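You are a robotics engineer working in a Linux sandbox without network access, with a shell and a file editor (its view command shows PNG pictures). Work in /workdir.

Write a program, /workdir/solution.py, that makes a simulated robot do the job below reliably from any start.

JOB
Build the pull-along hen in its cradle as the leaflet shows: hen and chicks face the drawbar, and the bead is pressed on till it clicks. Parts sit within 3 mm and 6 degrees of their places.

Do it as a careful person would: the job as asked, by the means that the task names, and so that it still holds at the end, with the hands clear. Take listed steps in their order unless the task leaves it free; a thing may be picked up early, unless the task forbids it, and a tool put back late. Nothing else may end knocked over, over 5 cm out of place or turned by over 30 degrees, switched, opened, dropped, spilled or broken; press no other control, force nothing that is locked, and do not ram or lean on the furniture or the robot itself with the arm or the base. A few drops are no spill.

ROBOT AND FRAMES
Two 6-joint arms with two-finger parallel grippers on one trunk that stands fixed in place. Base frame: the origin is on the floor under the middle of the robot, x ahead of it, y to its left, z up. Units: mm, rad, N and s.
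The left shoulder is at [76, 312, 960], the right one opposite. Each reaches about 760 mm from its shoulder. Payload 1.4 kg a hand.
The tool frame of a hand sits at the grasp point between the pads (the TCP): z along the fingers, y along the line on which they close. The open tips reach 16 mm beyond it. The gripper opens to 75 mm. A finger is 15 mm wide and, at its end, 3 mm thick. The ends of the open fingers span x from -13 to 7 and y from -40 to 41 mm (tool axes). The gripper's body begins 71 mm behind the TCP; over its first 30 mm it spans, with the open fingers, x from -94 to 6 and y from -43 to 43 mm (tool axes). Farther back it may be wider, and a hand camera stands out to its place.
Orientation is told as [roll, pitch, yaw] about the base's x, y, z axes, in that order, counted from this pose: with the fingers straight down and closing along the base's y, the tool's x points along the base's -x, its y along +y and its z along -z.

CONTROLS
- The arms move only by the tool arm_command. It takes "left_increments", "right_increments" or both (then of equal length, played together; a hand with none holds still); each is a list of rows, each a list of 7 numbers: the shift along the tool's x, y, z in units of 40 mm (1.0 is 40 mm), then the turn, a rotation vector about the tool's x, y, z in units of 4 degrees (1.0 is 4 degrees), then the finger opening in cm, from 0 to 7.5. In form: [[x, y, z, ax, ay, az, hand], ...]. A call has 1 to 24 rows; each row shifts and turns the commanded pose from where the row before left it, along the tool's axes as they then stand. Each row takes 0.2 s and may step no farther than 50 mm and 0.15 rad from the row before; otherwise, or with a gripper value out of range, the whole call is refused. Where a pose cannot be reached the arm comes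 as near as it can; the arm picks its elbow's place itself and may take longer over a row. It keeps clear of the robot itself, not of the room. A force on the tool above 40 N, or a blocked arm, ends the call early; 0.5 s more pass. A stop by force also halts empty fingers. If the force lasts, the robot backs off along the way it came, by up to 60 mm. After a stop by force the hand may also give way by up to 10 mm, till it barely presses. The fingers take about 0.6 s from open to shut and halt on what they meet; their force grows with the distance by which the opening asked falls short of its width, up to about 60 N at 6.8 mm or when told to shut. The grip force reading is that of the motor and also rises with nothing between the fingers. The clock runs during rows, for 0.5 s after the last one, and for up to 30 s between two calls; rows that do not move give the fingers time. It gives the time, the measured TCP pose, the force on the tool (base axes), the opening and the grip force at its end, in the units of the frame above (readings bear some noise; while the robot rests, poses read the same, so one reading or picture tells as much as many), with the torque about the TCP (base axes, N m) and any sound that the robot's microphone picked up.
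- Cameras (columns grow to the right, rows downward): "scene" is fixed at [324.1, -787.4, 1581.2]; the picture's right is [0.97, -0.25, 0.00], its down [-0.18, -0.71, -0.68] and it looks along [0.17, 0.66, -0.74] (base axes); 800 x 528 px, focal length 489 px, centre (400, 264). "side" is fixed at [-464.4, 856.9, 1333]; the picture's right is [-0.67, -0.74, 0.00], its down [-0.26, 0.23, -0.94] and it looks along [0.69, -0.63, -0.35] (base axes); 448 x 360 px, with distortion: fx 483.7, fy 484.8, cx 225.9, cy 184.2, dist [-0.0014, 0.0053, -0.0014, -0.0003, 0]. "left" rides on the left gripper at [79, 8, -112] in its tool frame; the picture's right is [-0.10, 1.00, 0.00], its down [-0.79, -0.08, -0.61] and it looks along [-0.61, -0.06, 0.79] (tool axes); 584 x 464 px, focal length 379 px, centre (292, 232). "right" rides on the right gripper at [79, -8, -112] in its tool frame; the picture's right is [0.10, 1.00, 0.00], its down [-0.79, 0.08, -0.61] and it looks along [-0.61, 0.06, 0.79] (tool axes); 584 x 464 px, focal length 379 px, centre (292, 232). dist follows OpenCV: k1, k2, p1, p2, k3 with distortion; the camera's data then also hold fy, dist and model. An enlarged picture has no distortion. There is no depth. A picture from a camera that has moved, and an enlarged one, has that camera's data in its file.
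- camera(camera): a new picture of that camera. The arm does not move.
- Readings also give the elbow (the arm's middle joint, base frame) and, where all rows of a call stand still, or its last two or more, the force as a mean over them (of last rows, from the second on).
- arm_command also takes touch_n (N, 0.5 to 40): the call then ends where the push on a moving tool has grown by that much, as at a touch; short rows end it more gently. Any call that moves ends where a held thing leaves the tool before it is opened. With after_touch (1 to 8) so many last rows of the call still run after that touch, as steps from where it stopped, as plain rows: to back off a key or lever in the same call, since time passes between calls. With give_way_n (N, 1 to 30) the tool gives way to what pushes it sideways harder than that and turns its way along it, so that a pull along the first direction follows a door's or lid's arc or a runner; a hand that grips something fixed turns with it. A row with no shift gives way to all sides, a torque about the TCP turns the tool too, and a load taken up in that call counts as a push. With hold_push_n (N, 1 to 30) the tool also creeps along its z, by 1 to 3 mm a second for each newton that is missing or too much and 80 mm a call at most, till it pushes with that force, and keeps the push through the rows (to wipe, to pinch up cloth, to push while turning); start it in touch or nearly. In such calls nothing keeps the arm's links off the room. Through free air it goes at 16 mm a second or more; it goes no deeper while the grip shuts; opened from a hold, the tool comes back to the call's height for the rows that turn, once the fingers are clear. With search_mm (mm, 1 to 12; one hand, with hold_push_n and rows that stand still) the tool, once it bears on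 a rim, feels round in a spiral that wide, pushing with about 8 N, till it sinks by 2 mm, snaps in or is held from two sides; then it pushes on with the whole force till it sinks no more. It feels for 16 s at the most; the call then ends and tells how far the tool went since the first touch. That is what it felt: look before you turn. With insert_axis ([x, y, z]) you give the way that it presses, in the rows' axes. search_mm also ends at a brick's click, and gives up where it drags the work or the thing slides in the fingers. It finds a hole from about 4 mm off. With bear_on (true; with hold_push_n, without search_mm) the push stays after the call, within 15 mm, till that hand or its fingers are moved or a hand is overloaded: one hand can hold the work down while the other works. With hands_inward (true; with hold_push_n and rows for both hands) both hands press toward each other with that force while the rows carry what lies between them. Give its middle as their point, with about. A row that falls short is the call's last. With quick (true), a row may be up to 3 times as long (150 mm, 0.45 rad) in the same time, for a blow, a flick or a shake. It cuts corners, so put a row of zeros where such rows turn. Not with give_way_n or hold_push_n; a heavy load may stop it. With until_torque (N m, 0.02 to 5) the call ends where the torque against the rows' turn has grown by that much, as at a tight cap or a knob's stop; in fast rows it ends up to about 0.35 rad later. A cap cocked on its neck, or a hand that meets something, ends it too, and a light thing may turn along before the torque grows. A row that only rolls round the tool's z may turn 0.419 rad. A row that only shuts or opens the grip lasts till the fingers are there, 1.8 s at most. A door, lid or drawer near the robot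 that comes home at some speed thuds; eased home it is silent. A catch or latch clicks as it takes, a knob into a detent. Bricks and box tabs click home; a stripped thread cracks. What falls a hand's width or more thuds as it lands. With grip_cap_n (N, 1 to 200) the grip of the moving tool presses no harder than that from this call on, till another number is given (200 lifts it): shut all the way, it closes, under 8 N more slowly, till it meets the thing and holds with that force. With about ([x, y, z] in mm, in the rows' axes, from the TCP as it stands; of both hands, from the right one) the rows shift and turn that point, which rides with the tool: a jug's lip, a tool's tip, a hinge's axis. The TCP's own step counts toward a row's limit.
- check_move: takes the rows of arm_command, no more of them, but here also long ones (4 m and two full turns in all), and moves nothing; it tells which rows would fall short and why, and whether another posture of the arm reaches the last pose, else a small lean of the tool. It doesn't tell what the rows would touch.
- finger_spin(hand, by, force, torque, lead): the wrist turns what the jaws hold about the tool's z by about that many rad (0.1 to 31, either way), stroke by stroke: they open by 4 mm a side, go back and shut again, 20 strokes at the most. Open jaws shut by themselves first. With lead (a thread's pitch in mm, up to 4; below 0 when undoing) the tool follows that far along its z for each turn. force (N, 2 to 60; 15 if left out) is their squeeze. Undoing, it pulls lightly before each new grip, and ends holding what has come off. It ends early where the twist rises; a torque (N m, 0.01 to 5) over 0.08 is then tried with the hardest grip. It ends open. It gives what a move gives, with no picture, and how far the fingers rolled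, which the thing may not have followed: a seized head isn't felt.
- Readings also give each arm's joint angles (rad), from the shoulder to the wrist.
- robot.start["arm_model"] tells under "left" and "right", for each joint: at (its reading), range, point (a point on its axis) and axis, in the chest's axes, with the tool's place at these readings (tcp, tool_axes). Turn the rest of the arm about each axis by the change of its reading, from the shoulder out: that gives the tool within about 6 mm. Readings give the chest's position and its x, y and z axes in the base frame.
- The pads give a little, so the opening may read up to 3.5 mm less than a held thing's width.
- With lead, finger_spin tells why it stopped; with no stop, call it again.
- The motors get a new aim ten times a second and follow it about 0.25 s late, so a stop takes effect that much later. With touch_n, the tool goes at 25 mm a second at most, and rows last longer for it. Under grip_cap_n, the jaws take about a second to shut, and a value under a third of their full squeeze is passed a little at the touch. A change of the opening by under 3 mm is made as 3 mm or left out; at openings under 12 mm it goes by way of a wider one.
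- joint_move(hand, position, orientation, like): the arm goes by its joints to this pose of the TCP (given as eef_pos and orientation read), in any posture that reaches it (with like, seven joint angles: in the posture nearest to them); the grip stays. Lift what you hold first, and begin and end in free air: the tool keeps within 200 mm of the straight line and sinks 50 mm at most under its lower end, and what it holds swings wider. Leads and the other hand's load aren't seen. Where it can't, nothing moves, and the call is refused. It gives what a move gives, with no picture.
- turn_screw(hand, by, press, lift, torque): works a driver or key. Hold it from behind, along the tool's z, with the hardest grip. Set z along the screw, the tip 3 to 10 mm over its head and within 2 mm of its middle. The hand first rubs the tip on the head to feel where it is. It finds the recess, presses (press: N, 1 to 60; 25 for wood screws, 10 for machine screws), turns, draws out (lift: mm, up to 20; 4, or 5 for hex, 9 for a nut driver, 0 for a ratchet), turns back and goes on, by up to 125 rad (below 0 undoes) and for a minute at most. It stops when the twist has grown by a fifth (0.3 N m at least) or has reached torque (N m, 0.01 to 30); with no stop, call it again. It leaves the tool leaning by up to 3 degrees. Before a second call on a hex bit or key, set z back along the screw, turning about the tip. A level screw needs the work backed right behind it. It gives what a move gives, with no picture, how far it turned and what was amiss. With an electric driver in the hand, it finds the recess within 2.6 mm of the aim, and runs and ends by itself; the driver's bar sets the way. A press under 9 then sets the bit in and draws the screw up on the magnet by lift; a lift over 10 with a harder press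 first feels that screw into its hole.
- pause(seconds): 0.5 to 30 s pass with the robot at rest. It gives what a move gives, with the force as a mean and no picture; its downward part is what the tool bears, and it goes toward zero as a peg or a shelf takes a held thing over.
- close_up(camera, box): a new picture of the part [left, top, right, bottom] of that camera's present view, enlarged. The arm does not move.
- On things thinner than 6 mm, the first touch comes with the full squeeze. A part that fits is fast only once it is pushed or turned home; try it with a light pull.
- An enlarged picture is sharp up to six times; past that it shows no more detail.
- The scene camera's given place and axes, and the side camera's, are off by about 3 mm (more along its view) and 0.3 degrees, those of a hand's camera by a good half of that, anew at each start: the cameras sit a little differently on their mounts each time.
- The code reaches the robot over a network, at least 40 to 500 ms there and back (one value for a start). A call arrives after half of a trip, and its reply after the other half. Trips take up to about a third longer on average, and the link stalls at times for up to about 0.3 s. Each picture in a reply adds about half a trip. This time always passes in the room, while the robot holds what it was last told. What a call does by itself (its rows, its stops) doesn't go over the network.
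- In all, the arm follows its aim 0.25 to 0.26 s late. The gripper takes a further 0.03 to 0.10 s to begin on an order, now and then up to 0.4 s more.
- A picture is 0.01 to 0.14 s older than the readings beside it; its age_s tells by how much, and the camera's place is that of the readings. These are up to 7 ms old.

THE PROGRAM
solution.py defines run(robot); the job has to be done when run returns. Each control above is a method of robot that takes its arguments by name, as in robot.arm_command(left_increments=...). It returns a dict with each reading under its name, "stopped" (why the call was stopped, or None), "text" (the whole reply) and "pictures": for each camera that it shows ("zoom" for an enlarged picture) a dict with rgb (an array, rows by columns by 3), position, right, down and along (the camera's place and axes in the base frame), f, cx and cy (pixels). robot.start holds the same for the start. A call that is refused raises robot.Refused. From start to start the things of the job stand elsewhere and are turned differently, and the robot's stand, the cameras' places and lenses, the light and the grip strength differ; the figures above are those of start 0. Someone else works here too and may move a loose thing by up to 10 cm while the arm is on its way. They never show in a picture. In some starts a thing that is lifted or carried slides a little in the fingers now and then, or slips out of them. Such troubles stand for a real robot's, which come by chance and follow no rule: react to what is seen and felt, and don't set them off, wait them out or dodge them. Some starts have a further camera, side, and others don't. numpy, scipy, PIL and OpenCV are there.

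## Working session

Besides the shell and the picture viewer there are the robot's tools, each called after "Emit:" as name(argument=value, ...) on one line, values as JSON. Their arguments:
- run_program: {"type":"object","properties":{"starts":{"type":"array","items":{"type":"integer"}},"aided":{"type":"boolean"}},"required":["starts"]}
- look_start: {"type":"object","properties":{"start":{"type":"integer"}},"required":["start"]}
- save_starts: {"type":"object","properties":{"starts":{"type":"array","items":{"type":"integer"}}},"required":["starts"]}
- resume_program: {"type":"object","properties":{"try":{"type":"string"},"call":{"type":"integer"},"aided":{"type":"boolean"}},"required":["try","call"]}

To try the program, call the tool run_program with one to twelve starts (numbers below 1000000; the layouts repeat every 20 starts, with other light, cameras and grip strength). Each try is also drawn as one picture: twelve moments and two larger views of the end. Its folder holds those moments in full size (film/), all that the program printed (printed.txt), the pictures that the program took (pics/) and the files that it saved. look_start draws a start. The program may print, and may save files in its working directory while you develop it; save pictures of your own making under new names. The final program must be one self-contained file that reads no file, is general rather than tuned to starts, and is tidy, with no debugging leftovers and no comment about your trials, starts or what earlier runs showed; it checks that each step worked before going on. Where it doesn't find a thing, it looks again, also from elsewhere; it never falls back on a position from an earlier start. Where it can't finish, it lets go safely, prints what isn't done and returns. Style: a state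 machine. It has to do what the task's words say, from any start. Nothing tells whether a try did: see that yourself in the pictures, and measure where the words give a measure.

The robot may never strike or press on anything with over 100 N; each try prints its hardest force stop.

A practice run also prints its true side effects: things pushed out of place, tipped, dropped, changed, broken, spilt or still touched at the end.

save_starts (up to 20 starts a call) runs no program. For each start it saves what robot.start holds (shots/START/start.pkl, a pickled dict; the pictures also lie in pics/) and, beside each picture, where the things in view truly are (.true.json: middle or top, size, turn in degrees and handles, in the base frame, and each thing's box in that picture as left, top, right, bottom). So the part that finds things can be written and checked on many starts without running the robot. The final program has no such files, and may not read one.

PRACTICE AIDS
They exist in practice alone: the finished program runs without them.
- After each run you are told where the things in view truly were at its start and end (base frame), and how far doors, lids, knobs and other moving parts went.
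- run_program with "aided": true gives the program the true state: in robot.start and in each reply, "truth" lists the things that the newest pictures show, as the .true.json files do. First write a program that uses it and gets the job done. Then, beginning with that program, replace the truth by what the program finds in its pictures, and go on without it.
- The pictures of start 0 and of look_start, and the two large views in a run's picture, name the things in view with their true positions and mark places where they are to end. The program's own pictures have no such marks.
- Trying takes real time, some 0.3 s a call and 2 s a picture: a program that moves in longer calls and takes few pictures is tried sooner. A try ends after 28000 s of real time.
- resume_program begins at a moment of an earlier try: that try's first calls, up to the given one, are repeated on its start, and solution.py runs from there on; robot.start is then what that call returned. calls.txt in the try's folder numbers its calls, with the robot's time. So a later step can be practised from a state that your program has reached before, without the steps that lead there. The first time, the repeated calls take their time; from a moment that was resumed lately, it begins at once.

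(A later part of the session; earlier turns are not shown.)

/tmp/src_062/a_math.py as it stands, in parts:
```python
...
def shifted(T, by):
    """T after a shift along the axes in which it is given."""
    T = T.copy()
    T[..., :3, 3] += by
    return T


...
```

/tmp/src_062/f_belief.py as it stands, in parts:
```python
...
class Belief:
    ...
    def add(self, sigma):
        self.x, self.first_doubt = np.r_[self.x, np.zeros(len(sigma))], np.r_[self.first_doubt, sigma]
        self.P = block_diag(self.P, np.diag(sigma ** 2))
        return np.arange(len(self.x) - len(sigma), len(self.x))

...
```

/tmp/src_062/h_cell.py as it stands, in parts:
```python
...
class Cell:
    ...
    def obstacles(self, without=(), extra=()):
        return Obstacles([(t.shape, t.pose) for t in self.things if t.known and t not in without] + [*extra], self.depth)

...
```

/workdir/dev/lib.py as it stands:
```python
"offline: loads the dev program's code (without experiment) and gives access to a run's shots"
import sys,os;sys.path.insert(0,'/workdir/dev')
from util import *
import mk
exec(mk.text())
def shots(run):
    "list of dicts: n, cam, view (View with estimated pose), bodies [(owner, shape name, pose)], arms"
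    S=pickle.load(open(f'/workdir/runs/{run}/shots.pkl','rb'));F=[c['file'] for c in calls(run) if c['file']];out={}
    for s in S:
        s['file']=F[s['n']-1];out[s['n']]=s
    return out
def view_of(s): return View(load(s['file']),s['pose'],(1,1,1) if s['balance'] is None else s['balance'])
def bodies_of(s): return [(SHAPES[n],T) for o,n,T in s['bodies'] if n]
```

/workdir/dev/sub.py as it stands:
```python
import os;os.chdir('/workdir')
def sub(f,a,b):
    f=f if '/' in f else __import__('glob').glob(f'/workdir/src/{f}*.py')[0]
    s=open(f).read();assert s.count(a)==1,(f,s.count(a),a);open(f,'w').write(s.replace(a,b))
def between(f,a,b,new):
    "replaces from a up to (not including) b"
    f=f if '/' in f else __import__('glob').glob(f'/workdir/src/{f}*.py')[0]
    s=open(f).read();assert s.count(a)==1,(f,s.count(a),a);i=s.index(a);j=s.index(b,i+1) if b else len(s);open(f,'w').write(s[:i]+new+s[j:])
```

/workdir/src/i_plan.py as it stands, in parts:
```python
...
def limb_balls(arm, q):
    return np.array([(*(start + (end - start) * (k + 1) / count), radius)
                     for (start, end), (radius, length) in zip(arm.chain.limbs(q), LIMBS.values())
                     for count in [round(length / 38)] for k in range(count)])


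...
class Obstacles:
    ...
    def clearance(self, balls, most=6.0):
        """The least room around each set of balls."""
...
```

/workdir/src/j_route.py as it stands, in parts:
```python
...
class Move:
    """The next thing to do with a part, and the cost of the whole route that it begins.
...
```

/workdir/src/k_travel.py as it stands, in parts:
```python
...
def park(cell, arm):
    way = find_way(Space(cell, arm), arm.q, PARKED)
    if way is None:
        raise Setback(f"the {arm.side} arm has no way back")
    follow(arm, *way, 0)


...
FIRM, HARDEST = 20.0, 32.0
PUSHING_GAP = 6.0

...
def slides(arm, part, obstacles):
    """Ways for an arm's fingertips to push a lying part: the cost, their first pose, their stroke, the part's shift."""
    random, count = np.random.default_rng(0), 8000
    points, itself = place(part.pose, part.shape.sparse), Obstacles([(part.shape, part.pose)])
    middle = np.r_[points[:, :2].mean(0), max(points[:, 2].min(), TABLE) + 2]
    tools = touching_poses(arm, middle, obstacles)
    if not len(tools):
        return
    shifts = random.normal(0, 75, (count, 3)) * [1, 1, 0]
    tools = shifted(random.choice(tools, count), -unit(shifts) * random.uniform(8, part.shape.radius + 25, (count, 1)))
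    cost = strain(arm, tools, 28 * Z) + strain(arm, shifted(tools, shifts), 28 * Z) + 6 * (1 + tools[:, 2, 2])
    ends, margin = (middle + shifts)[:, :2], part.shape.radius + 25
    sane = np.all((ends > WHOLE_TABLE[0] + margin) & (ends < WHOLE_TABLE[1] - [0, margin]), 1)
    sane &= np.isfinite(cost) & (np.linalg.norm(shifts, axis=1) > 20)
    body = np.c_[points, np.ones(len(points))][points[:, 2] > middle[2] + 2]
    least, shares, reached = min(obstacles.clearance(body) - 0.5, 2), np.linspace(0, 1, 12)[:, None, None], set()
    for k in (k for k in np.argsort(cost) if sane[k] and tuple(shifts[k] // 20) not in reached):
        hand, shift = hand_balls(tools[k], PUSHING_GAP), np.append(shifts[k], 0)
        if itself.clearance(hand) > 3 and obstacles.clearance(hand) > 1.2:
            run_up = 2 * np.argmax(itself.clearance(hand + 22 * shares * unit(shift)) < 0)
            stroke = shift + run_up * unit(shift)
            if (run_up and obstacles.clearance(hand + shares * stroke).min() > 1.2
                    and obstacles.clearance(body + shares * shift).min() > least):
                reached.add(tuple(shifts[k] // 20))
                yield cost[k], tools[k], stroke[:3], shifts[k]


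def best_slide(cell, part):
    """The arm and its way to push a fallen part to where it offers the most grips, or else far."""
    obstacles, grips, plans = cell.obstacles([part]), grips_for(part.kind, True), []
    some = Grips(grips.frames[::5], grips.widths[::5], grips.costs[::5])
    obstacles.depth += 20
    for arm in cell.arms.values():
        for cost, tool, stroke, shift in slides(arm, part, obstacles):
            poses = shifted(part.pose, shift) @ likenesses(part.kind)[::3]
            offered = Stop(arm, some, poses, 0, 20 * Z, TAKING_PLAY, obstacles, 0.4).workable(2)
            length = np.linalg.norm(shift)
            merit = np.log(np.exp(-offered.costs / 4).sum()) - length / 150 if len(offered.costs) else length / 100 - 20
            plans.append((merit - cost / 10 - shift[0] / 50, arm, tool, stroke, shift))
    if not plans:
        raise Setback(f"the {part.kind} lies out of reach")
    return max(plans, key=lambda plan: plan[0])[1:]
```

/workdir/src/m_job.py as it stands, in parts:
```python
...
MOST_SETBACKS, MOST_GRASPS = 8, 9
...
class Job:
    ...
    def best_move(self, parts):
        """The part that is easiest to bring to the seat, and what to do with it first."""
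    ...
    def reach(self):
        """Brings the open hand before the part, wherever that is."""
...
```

```bash
cd /workdir && sed -n 1,330p src/m_job.py
```

```text
# ---------------------------------------------------------------- fitting a part

GRIP_FORCE, PAD_GIVE = 45.0, 1.7
ENTRY, HOME, GENTLE = 4.6, 1.6, 3.0
ON_GRIP = np.array([1.3, 0.7, 1.3])
IN_HAND, SEATED = spread([0.6, 0.3, 0.6], [0.6, 1.5, 0.6]), spread(0.4, 1.0)
ASIDES = 0.9 * np.array([(0, 0), (0, 0), (1, 0), (-1, 0), (0, 1), (0, -1)])
FORCES = (1.5, 3, 5, 8, 12, 17, 22, 27, 32)
SIDEWAYS_FORCE = 12.0


class Fitting:
    """The part in a hand on its way into a seat. Its progress is told in mm short of home."""

    def __init__(self, cell, part, move):
        self.cell, self.part, self.arm, self.seat = cell, part, move.arm, move.seat
        likeness = nearest_likeness(part.kind, move.pose)
        part.put(self.arm, part.local @ inv(likeness), IN_HAND)
        final, out = move.pose @ inv(likeness), self.seat.local_out
        self.stop, self.lean = final[:3, 3] @ out, final[:3, :3]
        self.hover = self.seat.depth + HOVER
        self.front = out * (part.shape.points @ out).min()
        self.planned_hold, self.force = part.local, 0.0
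        self.tries, self.guesses, self.lead = 0, 0, np.zeros(2)
        self.across = np.eye(3)[self.seat.local_out == 0]
        self.observed, self.backed, self.rest = False, not self.seat.hold, cell.chassis.local
        self.arm.heard = ""

    def aim(self, short):
        """The tool's pose with the part so far short of home."""
        aside = (ASIDES[self.guesses] + self.lead) @ self.across
        return self.seat.pose @ frame(short * self.seat.local_out + aside, self.lean) @ inv(self.part.local)

    @property
    def tip(self):
        """The end of the part that goes in first, in the tool's frame."""
        return place(self.part.local, self.front)

    @property
    def mouth(self):
        return place(self.seat.pose, self.front + self.seat.depth * self.seat.local_out)

    @property
    def short(self):
        return self.seat.misfit(self.part.pose)[0]

    @property
    def slid(self):
        mm, degrees = apart(inv(self.planned_hold), inv(self.part.local))
        return mm > 3 or degrees > 7

    @property
    def arrived(self):
        if self.part.kind == "bead":
            return "snap" in self.arm.heard or "click" in self.arm.heard
        return self.short < self.stop + (1.5 if self.stop or self.seat is not self.seat.whole else 0.7)

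    def watch(self):
        """Looks at the part and its seat; also with the fixed cameras after a miss, or while a hand's cannot."""
        names, blind = [self.arm.side, self.arm.other.side], not self.cell.cameras[self.arm.side].covers(self.mouth)
        if self.tries or blind or not self.observed or self.arm.other.pressing:
            names += onlookers(self.cell, self.mouth, [self.part])
        self.part.loosen(IN_HAND / 2)
        if blind:
            self.cell.look(names[:1], [self.part])
        marks = [thing for thing in self.cell.riding_on(self.seat.host) if thing.kind in FEATHERS and self.part.kind in FEATHERS]
        seen = self.cell.look(names, [*stack(self.seat.host), *marks, self.part], self.mouth)[-1]
        if seen is False and not self.arrived:
            raise Missing(self.part)

    def settle(self, short, within):
        """Brings the part so far short of home, and within so many mm of its line."""
        self.arm.settle(self.aim(short), within + 2 * np.abs(self.seat.local_out), self.tip, self.seat.pose[:3, :3])

    def advance(self, step, force):
        """Pushes the part on, and tells how far it went."""
        before, self.force = self.short, force
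        self.arm.press(self.aim(max(before - step, self.stop - 0.8)), -force * self.seat.out, self.tip, pace=2.5)
        self.seat.host.jostle()
        return before - self.short

    def note_miss(self):
        """Aims against the way the part went astray or, if the pictures show none, a little to one side."""
        astray = self.across @ place(inv(self.seat.pose), self.part.pose[:3, 3]) - ASIDES[self.guesses]
        self.tries += 1
        if np.linalg.norm(astray) > 1:
            self.lead = np.clip(self.lead - 0.4 * astray, -1, 1)
        else:
            self.guesses += 1

    def ease(self):
        """Lets a chassis that has been tipped sink back, so that it does not fling the part off when that is let go."""
        chassis = self.cell.chassis
        for _ in range(3):
            if apart(self.rest, chassis.local)[1] > 1:
                self.arm.go(chassis.parent.pose @ self.rest @ inv(chassis.pose) @ self.arm.pose, pace=2.5, pressing=True)
                chassis.loosen(chassis.wander)
                self.cell.look([*self.cell.arms], stack(self.seat.host), self.mouth)


# ---------------------------------------------------------------- the job

MOST_SETBACKS, MOST_GRASPS = 8, 9


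class State(Enum):
    SURVEY = auto()
    CHOOSE = auto()
    REACH = auto()
    GRASP = auto()
    EXAMINE = auto()
    DRAG = auto()
    SLIDE = auto()
    ROUTE = auto()
    APPROACH = auto()
    LINE_UP = auto()
    ENTER = auto()
    PUSH = auto()
    RELEASE = auto()
    CHECK = auto()
    TAMP = auto()
    SQUEEZE = auto()
    INSPECT = auto()
    RECOVER = auto()
    SEARCH = auto()
    PUT_DOWN = auto()
    FINISH = auto()
    DONE = auto()


class Verdict(Enum):
    GOOD = auto()
    AMISS = auto()
    GONE = auto()


PRESSED_BY = {"pin": State.TAMP, "wing": State.SQUEEZE}
LOCKED_BY = {"wheel": "pin", "bar": "bead"}


class Job:
    """The state machine: each state is a method of the same name, which gives the next state."""

    def __init__(self, robot):
        self.cell = Cell(robot)
        self.seats = unpack(self.cell)
        self.setbacks, self.grasps, self.inspections = Counter(), Counter(), 0
        self.doubted, self.dragged = set(), set()
        self.seat = self.part = self.move = self.fitting = self.attempt = None
        self.suspect = self.vouched = None

    def run(self, state=State.SURVEY):
        while state is not State.DONE:
            try:
                state = getattr(self, state.name.lower())()
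            except (Setback, self.cell.robot.Refused, ArithmeticError, LookupError, ValueError) as trouble:
                print(f"{state.name}: {trouble}")
                self.setbacks[self.seat] += 1
                self.suspect = getattr(trouble, "thing", self.suspect)
                if self.attempt:
                    self.attempt[0].mishaps += [self.attempt[1]] * (4 if isinstance(trouble, Impasse) else 1)
                state = State.RECOVER if self.setbacks[self.seat] < MOST_SETBACKS + 4 else State.DONE
        left = [seat.name for seat in self.seats if not seat.done]
        print("Not done: " + ", ".join(left) if left else "The hen is built.")

    @property
    def held(self):
        return next((thing for thing in self.cell.things if thing.holder), None)

    def survey(self):
        """Finds the things, and learns the errors of both arms from them."""
        cell, scene = self.cell, self.cell.cameras["scene"]
        roots = [thing for thing in cell.things if thing.parent is None]
        for shot in itertools.chain([(scene, scene.view(cell.robot.start["pictures"]["scene"]))], overviews(cell)):
            if shot[0].parent:
                take_bearings(cell, shot)
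            for thing in roots:
                if not thing.found and (thing.kind in FIXTURES or shot[0].parent):
                    find(cell, shot, thing)
        return State.CHOOSE

    def best_move(self, parts):
        """The part that is easiest to bring to the seat, and what to do with it first."""
        relays = [seat.perch for seat in self.seats
                  if seat.kind == self.seat.kind and seat.kind in PERCHES and not (seat.part or seat.perch.part)]
        for least in (0.4, -1.0, -2.5):
            best, chosen = Move(), None
            for part in parts:
                move = Routes(self.cell, part, least).first_move(self.seat, relays, best.cost)
                if move.cost < best.cost:
                    best, chosen = move, part
            if chosen:
                return chosen, best
        return None, None

    def choose(self):
        """Takes up the leaflet's next seat."""
        seat = next((seat for seat in self.seats if not seat.done), None)
        if seat is not self.seat:
            for arm in self.cell.arms.values():
                arm.mishaps.clear()
        self.seat, self.fitting, self.attempt = seat, None, None
        if self.setbacks[seat] >= MOST_SETBACKS:
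            return State.FINISH
        if seat is None:
            return State.INSPECT
        self.suspect = next((thing for thing in self.cell.things if not thing.found), None)
        if self.suspect:
            return State.SEARCH
        if seat in self.doubted:
            self.doubted.remove(seat)
            self.part = seat.part
            return State.CHECK
        if seat.part and (seat.kind == "pin" or seat.kind == "wing" and self.setbacks[seat] % 4 < 3):
            self.part = seat.part
            return PRESSED_BY[seat.kind]
        spare = [thing for thing in self.cell.things
                 if thing.kind == seat.kind and not (thing.seat and thing.seat in self.seats)]
        begun = [thing for thing in spare if not thing.seat or thing.seat.whole in self.seats]
        parts = [seat.part] if seat.part else begun or spare
        tray, fallen = parts[0].parent, parts[0].fallen and not parts[0].seat
        self.cell.depth = max(LEAFLET_FRONT, fallen * (place(parts[0].pose, parts[0].shape.points)[:, 0].max() + 12))
        self.part, self.move = self.best_move(parts)
        if self.part is None and fallen:
            self.part = parts[0]
            return State.SLIDE
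        if self.part is None and tray and tray.kind in TRAY_LAYOUT and tray not in self.dragged:
            self.part, self.move = dragging_move(self.cell, parts[0])
        if self.part is None:
            raise Setback(f"there is no way to bring the {seat.name}")
        return State.REACH

    def grasp_pose(self, back=0.0):
        return self.part.pose @ self.move.grip @ frame(-back * Z)

    def sight(self):
        """Looks at the part that is about to be taken. One that a search has just vouched for may show badly."""
        arm, nodes = self.move.arm, stack(self.part)
        seen = self.cell.look([arm.side] + [arm.other.side] * bool(self.part.holder), nodes)
        if seen[-1] is False and nodes[seen.index(False)] is not self.vouched:
            raise Missing(nodes[seen.index(False)])

    def reach(self):
        """Brings the open hand before the part, wherever that is."""
        cell, part, arm = self.cell, self.part, self.move.arm
        if part.holder:
            travel(cell, part.holder, self.move.meeting)
        self.attempt = arm, self.grasp_pose()
        set_opening(cell, arm, self.move.width + TAKING_PLAY)
        travel(cell, arm, self.grasp_pose(BACK_OFF), short=45)
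        expected = part.pose
        self.sight()
        if apart(expected, part.pose)[0] > 12 and not part.holder:
            return State.CHOOSE
        travel(cell, arm, self.grasp_pose(BACK_OFF))
        if part.seat and part.seat.hold and not hold_down(cell, arm.other, -part.seat.hold, [self.grasp_pose(), arm.pose]):
            raise Impasse("there is no room to hold the chassis down")
        return State.GRASP

    def grasp(self):
        """Closes on the part, frees it from its place or the other hand, and sees how it is held."""
        cell, part, arm = self.cell, self.part, self.move.arm
        giver, part.handled = part.holder, True
        self.grasps[self.seat] += 1
        self.setbacks[self.seat] += self.grasps[self.seat] > MOST_GRASPS
        for _ in range(3):
            arm.settle(self.grasp_pose(BACK_OFF - 8), (3, 2, 4))
            self.sight()
            if apart(arm.pose, self.grasp_pose(BACK_OFF - 8))[0] < 7:
                break
        arm.escape = -BACK_OFF * self.grasp_pose()[:3, 2]
        arm.go(self.grasp_pose(12), pace=6)
        arm.go(self.grasp_pose(3), pace=5)
        arm.settle(self.grasp_pose(), ON_GRIP)
        arm.shut(GRIP_FORCE)
        self.vouched = None
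        if self.misheld:
            raise Setback(f"the {part.kind} is not held as planned")
        if self.move.drag is not None:
            return State.DRAG
        arm.escape = None if giver else way_out(part.seat, part.pose)
        seat, pose, taken = part.seat, part.pose, arm.pose
        part.jostle()
        part.unseat()
        part.put(arm, inv(self.move.grip), spread(1, 3))
        if seat is self.seat and not seat.hold and seat.entered(pose) and self.setbacks[seat] % 3:
            likeness = nearest_likeness(part.kind, inv(seat.pose) @ pose)
            self.fitting = Fitting(cell, part, Move(arm=arm, seat=seat, pose=likeness))
            self.fitting.watch()
            self.fitting.advance(0.0, FORCES[0])
            return State.PUSH
        if giver:
            giver.escape = -BACK_OFF * giver.pose[:3, 2]
            giver.spread_to(giver.gap + PAD_GIVE + LEAVING_PLAY)
        arm.get_clear()
        arm.other.get_clear()
        shots = [cell.snap(holder.side) for holder in (arm, giver) if holder]
        if seat and arm.gap > 3 and self.jammed(seat, shots[0]):
            arm.go(taken, pace=4, pressing=True)
            arm.escape = -BACK_OFF * taken[:3, 2]
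            seat.receive(part, SHIFTED)
            raise Setback(f"the {part.kind} has jammed in its place")
        if seat:
            cell.measure(shots, seat.host)
        if cell.measure(shots, part) is False:
            raise Missing(part)
        return State.EXAMINE if part.fallen and not (giver or seat) else State.ROUTE

    def examine(self):
        """Sees afresh how the part lies in the hand."""
        part = self.held
        arm, finding = part.holder, study(self.cell, part, [part.pose])
        if finding and finding.sureness > LIKELY:
            part.put(arm, inv(arm.pose) @ finding.pose, spread(1.5, 3))
            self.cell.look([arm.side, arm.other.side], [part], finding.pivot[:3, 3], part.shape.radius + 30)
        return State.ROUTE

    @property
    def misheld(self):
        return abs(self.move.arm.gap + PAD_GIVE - self.move.width) > 2.5

    def jammed(self, seat, shot):
        """Whether a picture shows that a host has come along with the part that was drawn from it."""
        along = np.abs(seat.local_out)
        staying, coming = (self.cell.fit(shot, seat.host, slack + STILL)
                           for slack in (spread(3 - 3 * along, 1.5 * along), spread(4 + 8 * along, 4)))
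        come = (coming.pose @ seat.local - seat.pose)[:3, 3] @ seat.out
        return come > 5 and coming.support > max(PLAIN, staying.support + 0.12)
```

```bash
cd /workdir && sed -n 330,680p src/m_job.py; cat dev/lie.py; grep -n "def towed" -A22 src/*.py
```

```text
        return come > 5 and coming.support > max(PLAIN, staying.support + 0.12)

    def drag(self):
        """Moves a tray a little by the part in the fingers."""
        arm, tray = self.move.arm, self.part.parent
        self.dragged.add(tray)
        start = arm.pose
        for share in np.linspace(0.1, 1, 10):
            arm.go(between(start, self.move.drag @ start, share), pace=5)
        arm.pressing = True
        arm.relax()
        done = arm.pose @ inv(start)
        at = self.part.pose[:3, 3]
        tray.put(None, frame(place(done, at) * [1, 1, 0], turn(Z, yaw_of(done))) @ frame(at * [-1, -1, 0]) @ tray.pose, on_table(4, 2))
        arm.spread_to(arm.gap + PAD_GIVE + TAKING_PLAY)
        arm.escape = -BACK_OFF * arm.pose[:3, 2]
        arm.get_clear()
        self.sight()
        return State.CHOOSE

    def slide(self):
        """Pushes a fallen part that cannot be gripped to a better place."""
        cell, part = self.cell, self.part
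        self.setbacks[self.seat] += 1
        arm, pose, stroke, shift = best_slide(cell, part)
        self.move, self.attempt, planned = Move(arm=arm), (arm, pose), part.pose
        set_opening(cell, arm, PUSHING_GAP)
        travel(cell, arm, shifted(pose, 28 * Z))
        self.sight()
        arm.escape, self.suspect = 30 * Z - 6 * unit(stroke), part
        pose = shifted(pose, (place(part.pose, part.shape.middle) - place(planned, part.shape.middle)) * [1, 1, 0])
        arm.settle(shifted(pose, 8 * Z), (2, 2, 2), fingertip(pose), np.eye(3))
        arm.settle(pose, (2, 2, 1), fingertip(pose), np.eye(3))
        part.put(None, shifted(part.pose, shift), STILL)
        arm.go(shifted(pose, stroke), pace=6)
        arm.get_clear()
        return State.SEARCH

    def route(self):
        """Chooses the next move by how the part lies in the hand."""
        self.held.holder.other.get_clear()
        self.part, self.move = self.best_move([self.held])
        if self.part is None or self.setbacks[self.seat] >= MOST_SETBACKS:
            self.setbacks[self.seat] += 1
            return State.PUT_DOWN
        return State.APPROACH if self.move.grip is None else State.REACH

    def approach(self):
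        """Brings the part before its seat, with the other hand's camera watching."""
        cell, arm = self.cell, self.move.arm
        fitting = self.fitting = Fitting(cell, self.part, self.move)
        self.attempt = arm, fitting.aim(fitting.stop)
        travel(cell, arm, fitting.aim(fitting.hover), short=20)
        own = unit(cell.cameras[arm.side].pose[:3, 3] - fitting.mouth)
        fitting.observed = post_observer(cell, arm.other, fitting.mouth, [self.part, fitting.seat.host],
                                         [own, fitting.seat.out + 0.5 * own],
                                         work=[fitting.aim(fitting.hover), fitting.aim(fitting.stop)])
        fitting.watch()
        if fitting.slid:
            return State.ROUTE
        travel(cell, arm, fitting.aim(fitting.hover))
        return State.LINE_UP

    def line_up(self):
        """Corrects the hand until the pictures agree that the part is before the seat."""
        fitting = self.fitting
        arm, seat = fitting.arm, fitting.seat
        for _ in range(3):
            aim = fitting.aim(fitting.hover)
            fitting.settle(fitting.hover, 1.5)
            fitting.watch()
            if fitting.slid:
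                return State.ROUTE
            if strides(aim, fitting.aim(fitting.hover)) < 2.5:
                break
        if not fitting.backed and hold_down(self.cell, arm.other, seat.hold, [arm.pose, fitting.aim(fitting.stop)]):
            fitting.backed = True
            fitting.watch()
        return State.ENTER

    def enter(self):
        """Puts the part in by the first few mm, or draws it back to try a little to one side.

        A seat that leans away at the first touch is followed once.
        """
        fitting = self.fitting
        arm, seat = fitting.arm, fitting.seat
        arm.escape, start = (ENTRY + HOVER) * seat.out, seat.depth + 2.5
        arm.go(fitting.aim(start), pace=4)
        for _ in range(2):
            fitting.settle(start, 0.65)
            mouth = fitting.mouth
            fitting.advance(fitting.short - seat.depth + ENTRY, 2.0 * abs(seat.hold))
            fitting.watch()
            if seat.entered(self.part.pose):
                return State.PUSH
            if (mouth - fitting.mouth) @ seat.out < 2 or fitting.slid:
                break
            start = fitting.short
        fitting.note_miss()
        arm.get_clear()
        self.part.loosen(SLID / 4)
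        if fitting.tries == 3:
            self.cell.recalibrate()
        if fitting.tries == len(ASIDES):
            raise Setback(f"the {seat.kind} does not go in")
        return State.LINE_UP

    def push(self):
        """Pushes no harder than it takes to bring the part home."""
        fitting = self.fitting
        most = GENTLE if not fitting.backed else FORCES[-1] if fitting.seat.local_out[2] else SIDEWAYS_FORCE
        for force in (force for force in FORCES if force <= most):
            while not fitting.arrived and fitting.advance(4.0, force) > 1.2:
                pass
            if fitting.arrived:
                fitting.watch()
                if fitting.arrived or fitting.slid:
                    break
        return State.RELEASE

    def release(self):
        fitting, part = self.fitting, self.part
        arm, seat, short = fitting.arm, fitting.seat, max(fitting.short, 0)
        if fitting.force > GENTLE:
            arm.press(arm.pose, -GENTLE / 2 * seat.out, fitting.tip)
        fitting.ease()
        arm.spread_to(arm.gap + PAD_GIVE + LEAVING_PLAY)
        arm.escape, arm.pressing = -BACK_OFF * arm.pose[:3, 2], False
        seat.receive(part, SEATED, short)
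        part.loosen(spread(0.5 + 0.5 * short * np.abs(seat.local_out), 1.5 + 2.5 * np.abs(seat.local_out)))
        arm.get_clear()
        seat.host.jostle()
        if part.kind == "bead" and not fitting.arrived:
            raise Setback("the bead did not click")
        return State.CHECK

    def judge(self, seat, names):
        """Looks how the part in a seat sits; None if the pictures do not tell."""
        seen = self.cell.look(names, stack(seat.part), seat.middle, max(WINDOW, seat.part.shape.radius + 15))[-1]
        if not seen:
            return None if seen is None else Verdict.GONE
        short, aside, degrees = seat.misfit(seat.part.pose)
        loose = 1 if seat is seat.whole else 3
        excess, doubt = short - loose * HOME, doubt_between(seat.part, seat.host, seat.pose)
        depth_doubt, turn_doubt = (np.sqrt(seat.local_out @ doubt[k:k + 3, k:k + 3] @ seat.local_out) for k in (0, 3))
        if depth_doubt > max(0.6, abs(excess) / 1.5) or seat.kind in FEATHERS and turn_doubt > 1.5 * DEGREE:
            return None
        return Verdict.GOOD if excess < 0 and aside < 2.2 * loose and degrees < 4.5 * loose else Verdict.AMISS

    def views_of(self, seat):
        """Cameras that may show the part in a seat, the handiest first."""
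        cell = self.cell
        yield [*cell.arms]
        yield onlookers(cell, seat.middle, [seat.part])
        for arm in cell.arms.values():
            arm.get_clear()
        for arm in sorted(cell.arms.values(), key=lambda arm: np.linalg.norm(arm.chain.foot - seat.middle)):
            if post_observer(cell, arm, seat.middle, [seat.part], [seat.out]):
                yield [arm.side]

    def check(self):
        """Sees how the part sits now that it has been let go; a bad finding takes a second opinion."""
        seat, fitting, self.fitting = self.part.seat, self.fitting, None
        if fitting and seat is self.seat and seat.kind in PRESSED_BY and seat.misfit(self.part.pose)[0] > HOME:
            return PRESSED_BY[seat.kind]
        verdicts = []
        for names in self.views_of(seat):
            verdicts += filter(None, [self.judge(seat, names)])
            if Verdict.GOOD in verdicts or verdicts.count(Verdict.AMISS) > 1:
                break
        for arm in self.cell.arms.values():
            arm.get_clear()
        if Verdict.GOOD in verdicts or not verdicts:
            seat.done = seat is seat.whole
            return State.CHOOSE
        if self.locked(seat):
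            self.setbacks[seat] = MOST_SETBACKS
        elif Verdict.AMISS not in verdicts:
            raise Missing(self.part)
        raise Setback(f"the {seat.name} does not sit well")

    def locked(self, seat):
        """Whether later parts keep this one from being taken up again."""
        later = [other for other in self.seats[self.seats.index(seat.whole) + 1:] if other.part]
        return any(other.host is seat.part or LOCKED_BY.get(seat.kind) == other.kind
                   and np.linalg.norm(other.middle - seat.middle) < 40 for other in later)

    def tamp(self):
        """Presses a pin home with shut fingertips."""
        cell, pin, seat = self.cell, self.part, self.seat

        def head():
            return place(pin.pose, PIN_LENGTH * Z)

        plans = []
        for arm in (arm for arm in cell.arms.values() if arm.escape is None):
            other = arm.other
            pose, cost = bearing_pose(cell, arm, [head()], [other.pose if other.pressing else other.pose_at(PARKED)])
            if pose is not None and (other.pressing or holding_pose(cell, other, seat.hold, [pose]) is not None):
                plans.append((cost, arm, pose))
        if not plans:
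            raise Setback("there is no room to press the pin home")
        _, arm, pose = min(plans, key=lambda plan: plan[0])
        self.attempt = arm, pose
        come_to_bear(cell, arm, pose)
        if not arm.other.pressing and not hold_down(cell, arm.other, seat.hold, [pose]):
            raise Impasse("there is no room to hold the chassis down")
        cell.look([arm.side], stack(seat.host))
        pin.loosen(SEATED)
        cell.look([arm.side], [pin], head(), 25)
        tip, axes = fingertip(pose), pose[:3, :3]
        for slack in np.linspace(1.8, 3.0, 6):
            pose = frame(head() - axes @ tip, axes)
            arm.settle(shifted(pose, 2.5 * Z), (0.8, 0.8, 1.5), tip, np.eye(3))
            arm.press(pose, -GENTLE * Z, tip)
            cell.look([arm.side], [pin], head(), 25)
            if np.linalg.norm((place(arm.pose, tip) - head())[:2]) < slack:
                break
        short = max(seat.misfit(pin.pose)[0], 0)
        sunk = bear_down(arm, frame(head() - axes @ tip, axes), short)
        seat.receive(pin, SEATED, max(short - sunk, 0))
        pin.loosen(spread([0, 0, 3], 0))
        arm.get_clear()
        seat.host.jostle()
        return State.CHECK

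    def squeeze(self):
        """Presses the wings home between the fingers, across the hen."""
        cell, seat = self.cell, self.seat
        hen = seat.host
        wings = [other for other in self.seats if other.kind == "wing" and other.part]
        flanks = np.array([flank(hen, wings, side) for side in (1, -1)])
        (high, low), now = flanks.T[0] * [1, -1], flanks.T[1] * [1, -1]
        middle = (high + low + now.sum()) / 4
        grips = squeezing_grips(middle, high - low)
        obstacles = cell.obstacles([wing.part for wing in wings] + [hen])
        opening = 2 * np.abs(now - middle).max() + TAKING_PLAY
        plans = [(*best_grip(grips, [Stop(arm, grips, hen.pose[None], 0, 0 * Z, opening - high + low, obstacles, 0.4)])[:2], arm)
                 for arm in cell.arms.values()]
        cost, grip, arm = min(plans, key=lambda plan: plan[0])
        if np.isinf(cost):
            raise Setback("there is no way to press the wings on")
        for each in cell.arms.values():
            each.get_clear()
        self.part, self.move = hen, Move(cost, arm, grips.frames[grip])
        self.attempt = arm, self.grasp_pose()
        set_opening(cell, arm, opening)
        travel(cell, arm, self.grasp_pose(BACK_OFF + 10))
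        self.sight()
        arm.escape = -(BACK_OFF + 10) * arm.pose[:3, 2]
        arm.go(self.grasp_pose(5), pace=6)
        arm.settle(self.grasp_pose(), ON_GRIP)
        arm.shut(GRIP_FORCE)
        arm.spread_to(arm.gap + PAD_GIVE + TAKING_PLAY)
        for wing in wings:
            wing.receive(wing.part, SEATED)
            wing.part.loosen(spread([2, 0, 0], 0))
        arm.get_clear()
        hen.jostle()
        self.part = seat.part
        return State.CHECK

    def inspect(self):
        """Looks over the finished toy; whatever is amiss is taken up again."""
        self.inspections += 1
        if self.inspections > 2:
            return State.FINISH
        cell = self.cell
        for side, y in (("left", 90), ("right", -90)):
            post_observer(cell, cell.arms[side], place(cell.chassis.pose, (0, y, 40)), [cell.chassis], [Z], (280, 400))
        for seat in self.seats:
            seat.part.loosen(SEATED / 2 + spread(0, 2.0 * np.abs(seat.local_out)))
            nearest = "left" if seat.middle[1] > cell.chassis.pose[1, 3] else "right"
            verdict = (self.judge(seat, [nearest]) or self.judge(seat, [cell.arms[nearest].other.side])
                       or self.judge(seat, onlookers(cell, seat.middle, [seat.part])))
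            if verdict in (Verdict.AMISS, Verdict.GONE):
                seat.done = False
                self.doubted.add(seat)
        return State.CHOOSE if self.doubted else State.FINISH

    def recover(self):
        """Gets both hands clear after a setback, and finds out what they still hold."""
        cell, part, fitting = self.cell, self.held, self.fitting
        if part:
            part.holder.shut(GRIP_FORCE)
        if part and part.holder.gap < 3:
            self.suspect = part
            part.put(None, part.pose, STILL)
            part.found, part = False, None
        if part and fitting and fitting.arm.escape is not None and fitting.short < fitting.seat.depth - 3:
            self.suspect = None
            return State.RELEASE
        for arm in sorted(cell.arms.values(), key=lambda arm: arm.pressing):
            if arm.opening == 0 and arm.gap > 3 and not (part and part.holder is arm):
                arm.spread_to(arm.gap + PAD_GIVE + TAKING_PLAY)
            arm.get_clear()
        self.fitting = None
        if self.setbacks[self.seat] >= MOST_SETBACKS:
            return State.PUT_DOWN if part else State.FINISH
        if part and self.suspect is part and self.setbacks[self.seat] % 3 == 0:
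            return State.PUT_DOWN
        if part:
            suspect, self.suspect = self.suspect, None
            return State.EXAMINE if suspect is part else State.ROUTE
        return State.SEARCH if self.suspect else State.CHOOSE

    def search(self):
        """Finds a lost thing. A part may turn out to be in the seat that it came from, or was bound for."""
        cell, thing, self.suspect = self.cell, self.suspect, None
        thing = thing.parent if thing is cell.chassis else thing
        seat, before = thing.seat, thing.pose
        near = np.minimum(place(before, thing.shape.middle), [np.inf, np.inf, CHASSIS_TOP]) if before[0, 3] > TRUNK_FRONT else None
        if seat:
            seat.done = False
        thing.unseat()
        thing.found, thing.fallen = False, thing.handled
        if not search_for(cell, thing, near, seat):
            self.setbacks[self.seat] += 3
            raise Setback(f"the {thing.kind} is nowhere to be seen")
        for seat in (seat for seat in (thing.origin, self.seat) if seat and seat.kind == thing.kind):
            short, aside, degrees = seat.misfit(thing.pose)
            if short < seat.depth and aside < 4 and degrees < 12 and not (thing.seat or seat.part):
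                seat.receive(thing, SHIFTED, short)
                self.doubted |= {seat} & {self.seat}
        self.vouched = thing if apart(before, thing.pose)[0] < 3 else None
        return State.CHOOSE

    def put_down(self):
        """Lays the held part on the table, to take it anew or to leave it there."""
        part = self.held
        arm = part.holder
        pose = laying_pose(self.cell, part)
        travel(self.cell, arm, shifted(pose, 25 * Z))
        arm.go(pose, pace=5)
        arm.spread_to(arm.gap + PAD_GIVE + TAKING_PLAY)
        part.put(None, part.pose, STILL)
        part.origin, self.suspect, arm.escape = None, part, 50 * Z
        arm.get_clear()
        return State.SEARCH if self.setbacks[self.seat] < MOST_SETBACKS else State.FINISH

    def finish(self):
        for arm in self.cell.arms.values():
            park(self.cell, arm)
        return State.DONE


def run(robot):
    Job(robot).run()
"lie.py n seed kinds...: random lying poses, is there a grip / a route"
from t18 import *
import lib
from scipy.spatial import ConvexHull
@lru_cache(None)
def rests(kind):
    sh=SHAPES[kind];H=ConvexHull(sh.points);c=sh.cloud.mean(0);out=[]
    for n in np.unique(H.equations.round(2),axis=0):
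        R=tool_axes(-unit(n[:3]),Y+.3*X+.1*Z).T;P=(sh.points-c)@R.T;low=P[P[:,2]<P[:,2].min()+.5][:,:2]
        try: m=-ConvexHull(low,qhull_options='QJ').equations[:,2].max()
        except Exception: continue
        if m>-.01: out.append((P[:,2].min(),m,frame([0,0,-(sh.points@R.T)[:,2].min()],R)))
    out.sort(key=lambda o:-o[0]);return [o[2] for o in out if o[0]>out[0][0]*1.25]
NAMES=dict(wheel=['rear right wheel','front left wheel'],pin=['rear right linchpin','front left linchpin'],bar=['drawbar'],bead=['bead'],hen=['hen'],wing=['right wing','left wing'],
 blue=['blue feather'],orange=['orange feather'],teal=['teal feather'],comb=['comb'],chick=['first chick','third chick'])
def lay(job,seat,p,rng,near=False):
    cell=job.cell;a=p.pose[:3,3].copy();b=seat.middle
    p.unseat();p.handled=p.fallen=True
    obs=cell.obstacles([p])
    while True:
        via=np.array([430,-20,0]) if rng.random()<.4 else (a+b)/2
        u=rng.random();xy=((a+(via-a)*2*u) if u<.5 else via+(b-via)*(2*u-1))[:2]+rng.normal(0,55,2)
        if os.environ.get('FAR'): xy=rng.uniform([610,-420],[735,250])
        if near: xy=rng.uniform([380,-260],[450,120])
        if not 335<xy[0]<740: continue
        level=TABLE
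        for t in cell.things:
            if t.kind in TRAY_LAYOUT:
                l=place(inv(t.pose),[*xy,750])
                if np.all(l>t.shape.points.min(0)) and np.all(l<t.shape.points.max(0)): level=TABLE+t.shape.points[:,2].max()
        R=rests(p.kind);T=frame(R=turn(Z,rng.uniform(0,360)))@R[rng.integers(len(R)) if p.kind not in('pin','bar','wheel') or rng.random()<.4 else 0]
        T=shifted(T,np.r_[xy-place(T,p.shape.middle)[:2],level])
        pts=place(T,p.shape.cloud);pts=pts[pts[:,2]>level+3]
        if obs.fine.query(pts)[0].min()>1.5: p.put(None,T,STILL);cell.depth=max(cell.depth,pts[:,0].max()+12);return T,level
if __name__=='__main__':
  n,seed=int(sys.argv[1]),int(sys.argv[2]);near=bool(os.environ.get('NEAR'))
  for kind in sys.argv[3:]:
    rng=np.random.default_rng(seed);res=[];t0=time.time()
    for i in range(n):
        st=int(rng.integers(20));job,seat,p=upto(st,NAMES[kind][i%len(NAMES[kind])]);T,level=lay(job,seat,p,rng,near)
        R=Routes(job.cell,p,-1.);g=sum(len(R.taking(a,None).workable().costs) for a in job.cell.arms.values())
        relays=[s.perch for s in job.seats if s.kind==kind and kind in PERCHES and not s.part]
        c=(0 if os.environ.get('FAST') else R.first_move(seat,relays).cost) if g else np.inf
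        for k in range(3):
            if np.isfinite(c): break
            t=time.time()
            try: a,tool,_,sh=best_slide(job.cell,p)
            except Setback as e: print('  ',e);break
            p.put(None,shifted(p.pose,sh),STILL);t=time.time()-t
            c=Routes(job.cell,p,.4).first_move(seat,relays).cost;print('     slide',kind,place(T,p.shape.middle).round(),a.side,sh.round(),'tilt',round(np.degrees(np.arccos(-tool[2,2]))),'->',round(c,1),'t',round(t))
        res.append((g>0,np.isfinite(c)))
        if not np.isfinite(c) or os.environ.get('V'): print('  ',kind,st,place(T,p.shape.middle).round(),'up',T[2,:3].round(),'grips',g,'cost',round(c,1),flush=True)
    print(kind,'grip',np.mean(res,0)[0].round(2),'route',np.mean(res,0)[1].round(2),'t',round(time.time()-t0),flush=True)
src/j_route.py:352:def towed(thing, at, shift):
src/j_route.py-353-    """How a thing on a flat top moves, in ten steps, while a point of it is drawn along."""
src/j_route.py-354-    middle, motions = place(thing.pose, thing.shape.middle), [np.eye(4)]
src/j_route.py-355-    inertia = np.sum(np.ptp(thing.shape.points, axis=0) ** 2) / 12
src/j_route.py-356-    for here in at + np.outer(range(10), shift / 10):
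src/j_route.py-357-        lever = (here - place(motions[-1], middle)) * [1, 1, 0]
src/j_route.py-358-        spin = np.cross(lever, shift / 10) / (lever @ lever + inertia)
src/j_route.py-359-        motions.append(frame(here + shift / 10, rot(spin)) @ frame(-here) @ motions[-1])
src/j_route.py-360-    return np.array(motions[1:])
src/j_route.py-361-
src/j_route.py-362-
src/j_route.py-363-def dragging_move(cell, part):
src/j_route.py-364-    """Another part by which to drag the tray to where this one can be taken, and the move that does so."""
src/j_route.py-365-    tray, base = part.parent, part.parent.base
src/j_route.py-366-    middle = place(tray.pose, tray.shape.middle)
src/j_route.py-367-    arm = min(cell.arms.values(), key=lambda arm: np.linalg.norm(arm.chain.foot - middle))
src/j_route.py-368-    obstacles = cell.obstacles(cell.riding_on(tray))
src/j_route.py-369-
src/j_route.py-370-    def holds(thing):
src/j_route.py-371-        return Routes(cell, thing, 0.4).taking(arm, None).workable()
src/j_route.py-372-
src/j_route.py-373-    def effort(drag):
src/j_route.py-374-        tray.base = drag @ base
```

```bash
cd /workdir/dev && python3 - <<'E'
from sub import *
sub('k_','''            if (run_up and obstacles.clearance(hand + shares * stroke).min() > 1.2
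                    and obstacles.clearance(body + shares * shift).min() > least):
                reached.add(tuple(shifts[k] // 20))
                yield cost[k], tools[k], stroke[:3], shifts[k]
''','''            if (run_up and obstacles.clearance(hand + shares * stroke).min() > 1.2
                    and obstacles.clearance(body + shares * shift).min() > least
                    and all(obstacles.clearance(limb_balls(arm, arm.reach(shifted(tools[k], share * stroke[:3]))[0])) > 5
                            for share in (0, 0.5, 1))):
                reached.add(tuple(shifts[k] // 20))
                yield cost[k], tools[k], stroke[:3], shifts[k]
''')
sub('k_','''    """The arm and its way to push a fallen part to where it offers the most grips, or else far."""''',
'''    """The arm and its way to push a fallen part to where it offers the most grips, or else nearer to an arm."""''')
sub('k_','''            plans.append((merit - cost / 10 - shift[0] / 50, arm, tool, stroke, shift))
''','''            far = min(np.hypot(*(poses[0, :3, 3] - each.chain.foot)[:2]) for each in cell.arms.values())
            plans.append((merit - cost / 10 - max(far, EASY_REACH) / 25, arm, tool, stroke, shift))
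''')
sub('k_','PUSHING_GAP = 6.0','PUSHING_GAP, EASY_REACH = 6.0, 470.0')
sub('m_','MOST_SETBACKS, MOST_GRASPS = 8, 9','MOST_SETBACKS, MOST_HANDLINGS = 8, 9\nROOMY, TIGHT = (0.4,), (0.4, -1.0, -2.5)')
sub('m_','self.setbacks, self.grasps, self.inspections','self.setbacks, self.handlings, self.inspections')
sub('m_','''    def best_move(self, parts):''','''    def best_move(self, parts, clearances=TIGHT):''')
sub('m_','for least in (0.4, -1.0, -2.5):','for least in clearances:')
sub('m_','''        self.part, self.move = self.best_move(parts)
''','''        self.part, self.move = self.best_move(parts, ROOMY if fallen and self.setbacks[seat] % 2 == 0 else TIGHT)
''')
sub('m_','''        self.grasps[self.seat] += 1
        self.setbacks[self.seat] += self.grasps[self.seat] > MOST_GRASPS
''','''        self.count_handling()
''')
sub('m_','''    def grasp_pose(self, back=0.0):''','''    def count_handling(self):
        self.handlings[self.seat] += 1
        self.setbacks[self.seat] += self.handlings[self.seat] > MOST_HANDLINGS

    def grasp_pose(self, back=0.0):''')
sub('m_','''        self.setbacks[self.seat] += 1
        arm, pose, stroke, shift = best_slide(cell, part)
        self.move, self.attempt, planned = Move(arm=arm), (arm, pose), part.pose
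''','''        self.count_handling()
        arm, pose, stroke, shift = best_slide(cell, part)
        self.move, self.attempt, planned = Move(arm=arm), (arm, pose), part.pose
        park(cell, arm.other)
''')
E
cd .. && grep -n "grasps" src/*.py dev/base.py dev/drop.py dev/full*.py; dev/b full; cd dev; FAR=1 timeout 550 python3 lie.py 6 1 hen chick wing
```

```text
     slide hen [ 709. -217.  764.] right [ 35. -61.   0.] tilt 41 -> 18.6 t 1
   the hen lies out of reach
   hen 19 [645. -95. 764.] up [ 1.  0. -0.] grips 0 cost inf
     slide hen [731. -74. 764.] right [-41.  76.   0.] tilt 54 -> 17.2 t 1
     slide hen [674. -78. 764.] right [-3. 24.  0.] tilt 32 -> inf t 1
     slide hen [674. -78. 764.] right [15. 48.  0.] tilt 40 -> inf t 1
     slide hen [674. -78. 764.] right [ 7. 36.  0.] tilt 46 -> inf t 2
   hen 9 [674. -78. 764.] up [-1.  0. -0.] grips 0 cost inf
hen grip 0.33 route 0.67 t 18
     slide chick [ 709. -217.  747.] right [ -41. -124.   -0.] tilt 32 -> 24.2 t 1
     slide chick [645. -95. 747.] right [-1. 24.  0.] tilt 31 -> inf t 1
   the chick lies out of reach
   chick 19 [645. -95. 747.] up [-1.  0.  0.] grips 0 cost inf
     slide chick [731. -74. 747.] right [-9. 44. -0.] tilt 54 -> inf t 1
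   the chick lies out of reach
   chick 14 [731. -74. 747.] up [ 1.  0. -0.] grips 0 cost inf
     slide chick [ 676. -112.  747.] right [-31.  25.   0.] tilt 43 -> inf t 1
     slide chick [ 676. -112.  747.] right [-1. 24.  0.] tilt 31 -> inf t 1
     slide chick [ 676. -112.  747.] right [ 1. 27. -0.] tilt 51 -> inf t 0
   chick 8 [ 676. -112.  747.] up [-1.  0. -0.] grips 0 cost inf
     slide chick [674. -78. 747.] right [-10.  26.  -0.] tilt 52 -> inf t 1
     slide chick [674. -78. 747.] right [ 1. 37.  0.] tilt 56 -> inf t 1
     slide chick [674. -78. 747.] right [-3. 23. -0.] tilt 39 -> inf t 1
   chick 9 [674. -78. 747.] up [-1.  0. -0.] grips 0 cost inf
chick grip 0.17 route 0.33 t 15
     slide wing [ 709. -217.  745.] right [ -49. -121.    0.] tilt 35 -> 23.4 t 1
     slide wing [645. -95. 745.] right [-5. 35. -0.] tilt 30 -> inf t 1
   the wing lies out of reach
   wing 19 [645. -95. 745.] up [-1.  0.  0.] grips 0 cost inf
     slide wing [731. -74. 745.] right [-19.  18.  -0.] tilt 51 -> inf t 1
     slide wing [731. -74. 745.] right [-11.  21.  -0.] tilt 56 -> inf t 1
     slide wing [731. -74. 745.] right [-12.  47.   0.] tilt 44 -> inf t 1
   wing 14 [731. -74. 745.] up [1. 0. 0.] grips 0 cost inf
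     slide wing [ 676. -112.  745.] right [-29.  35.  -0.] tilt 47 -> inf t 1
   the wing lies out of reach
   wing 8 [ 676. -112.  745.] up [1. 0. 0.] grips 0 cost inf
     slide wing [674. -78. 745.] right [-10. -40.   0.] tilt 52 -> inf t 1
     slide wing [674. -78. 745.] right [-31.  25.   0.] tilt 39 -> 26.7 t 1
wing grip 0.17 route 0.5 t 42
```

```bash
cd /workdir && dev/b full && cp -r src /tmp/src_064 && cat dev/full.py
```

```text
DEV['stop']=9
run=devrun(lambda robot:Job(robot).run())
```

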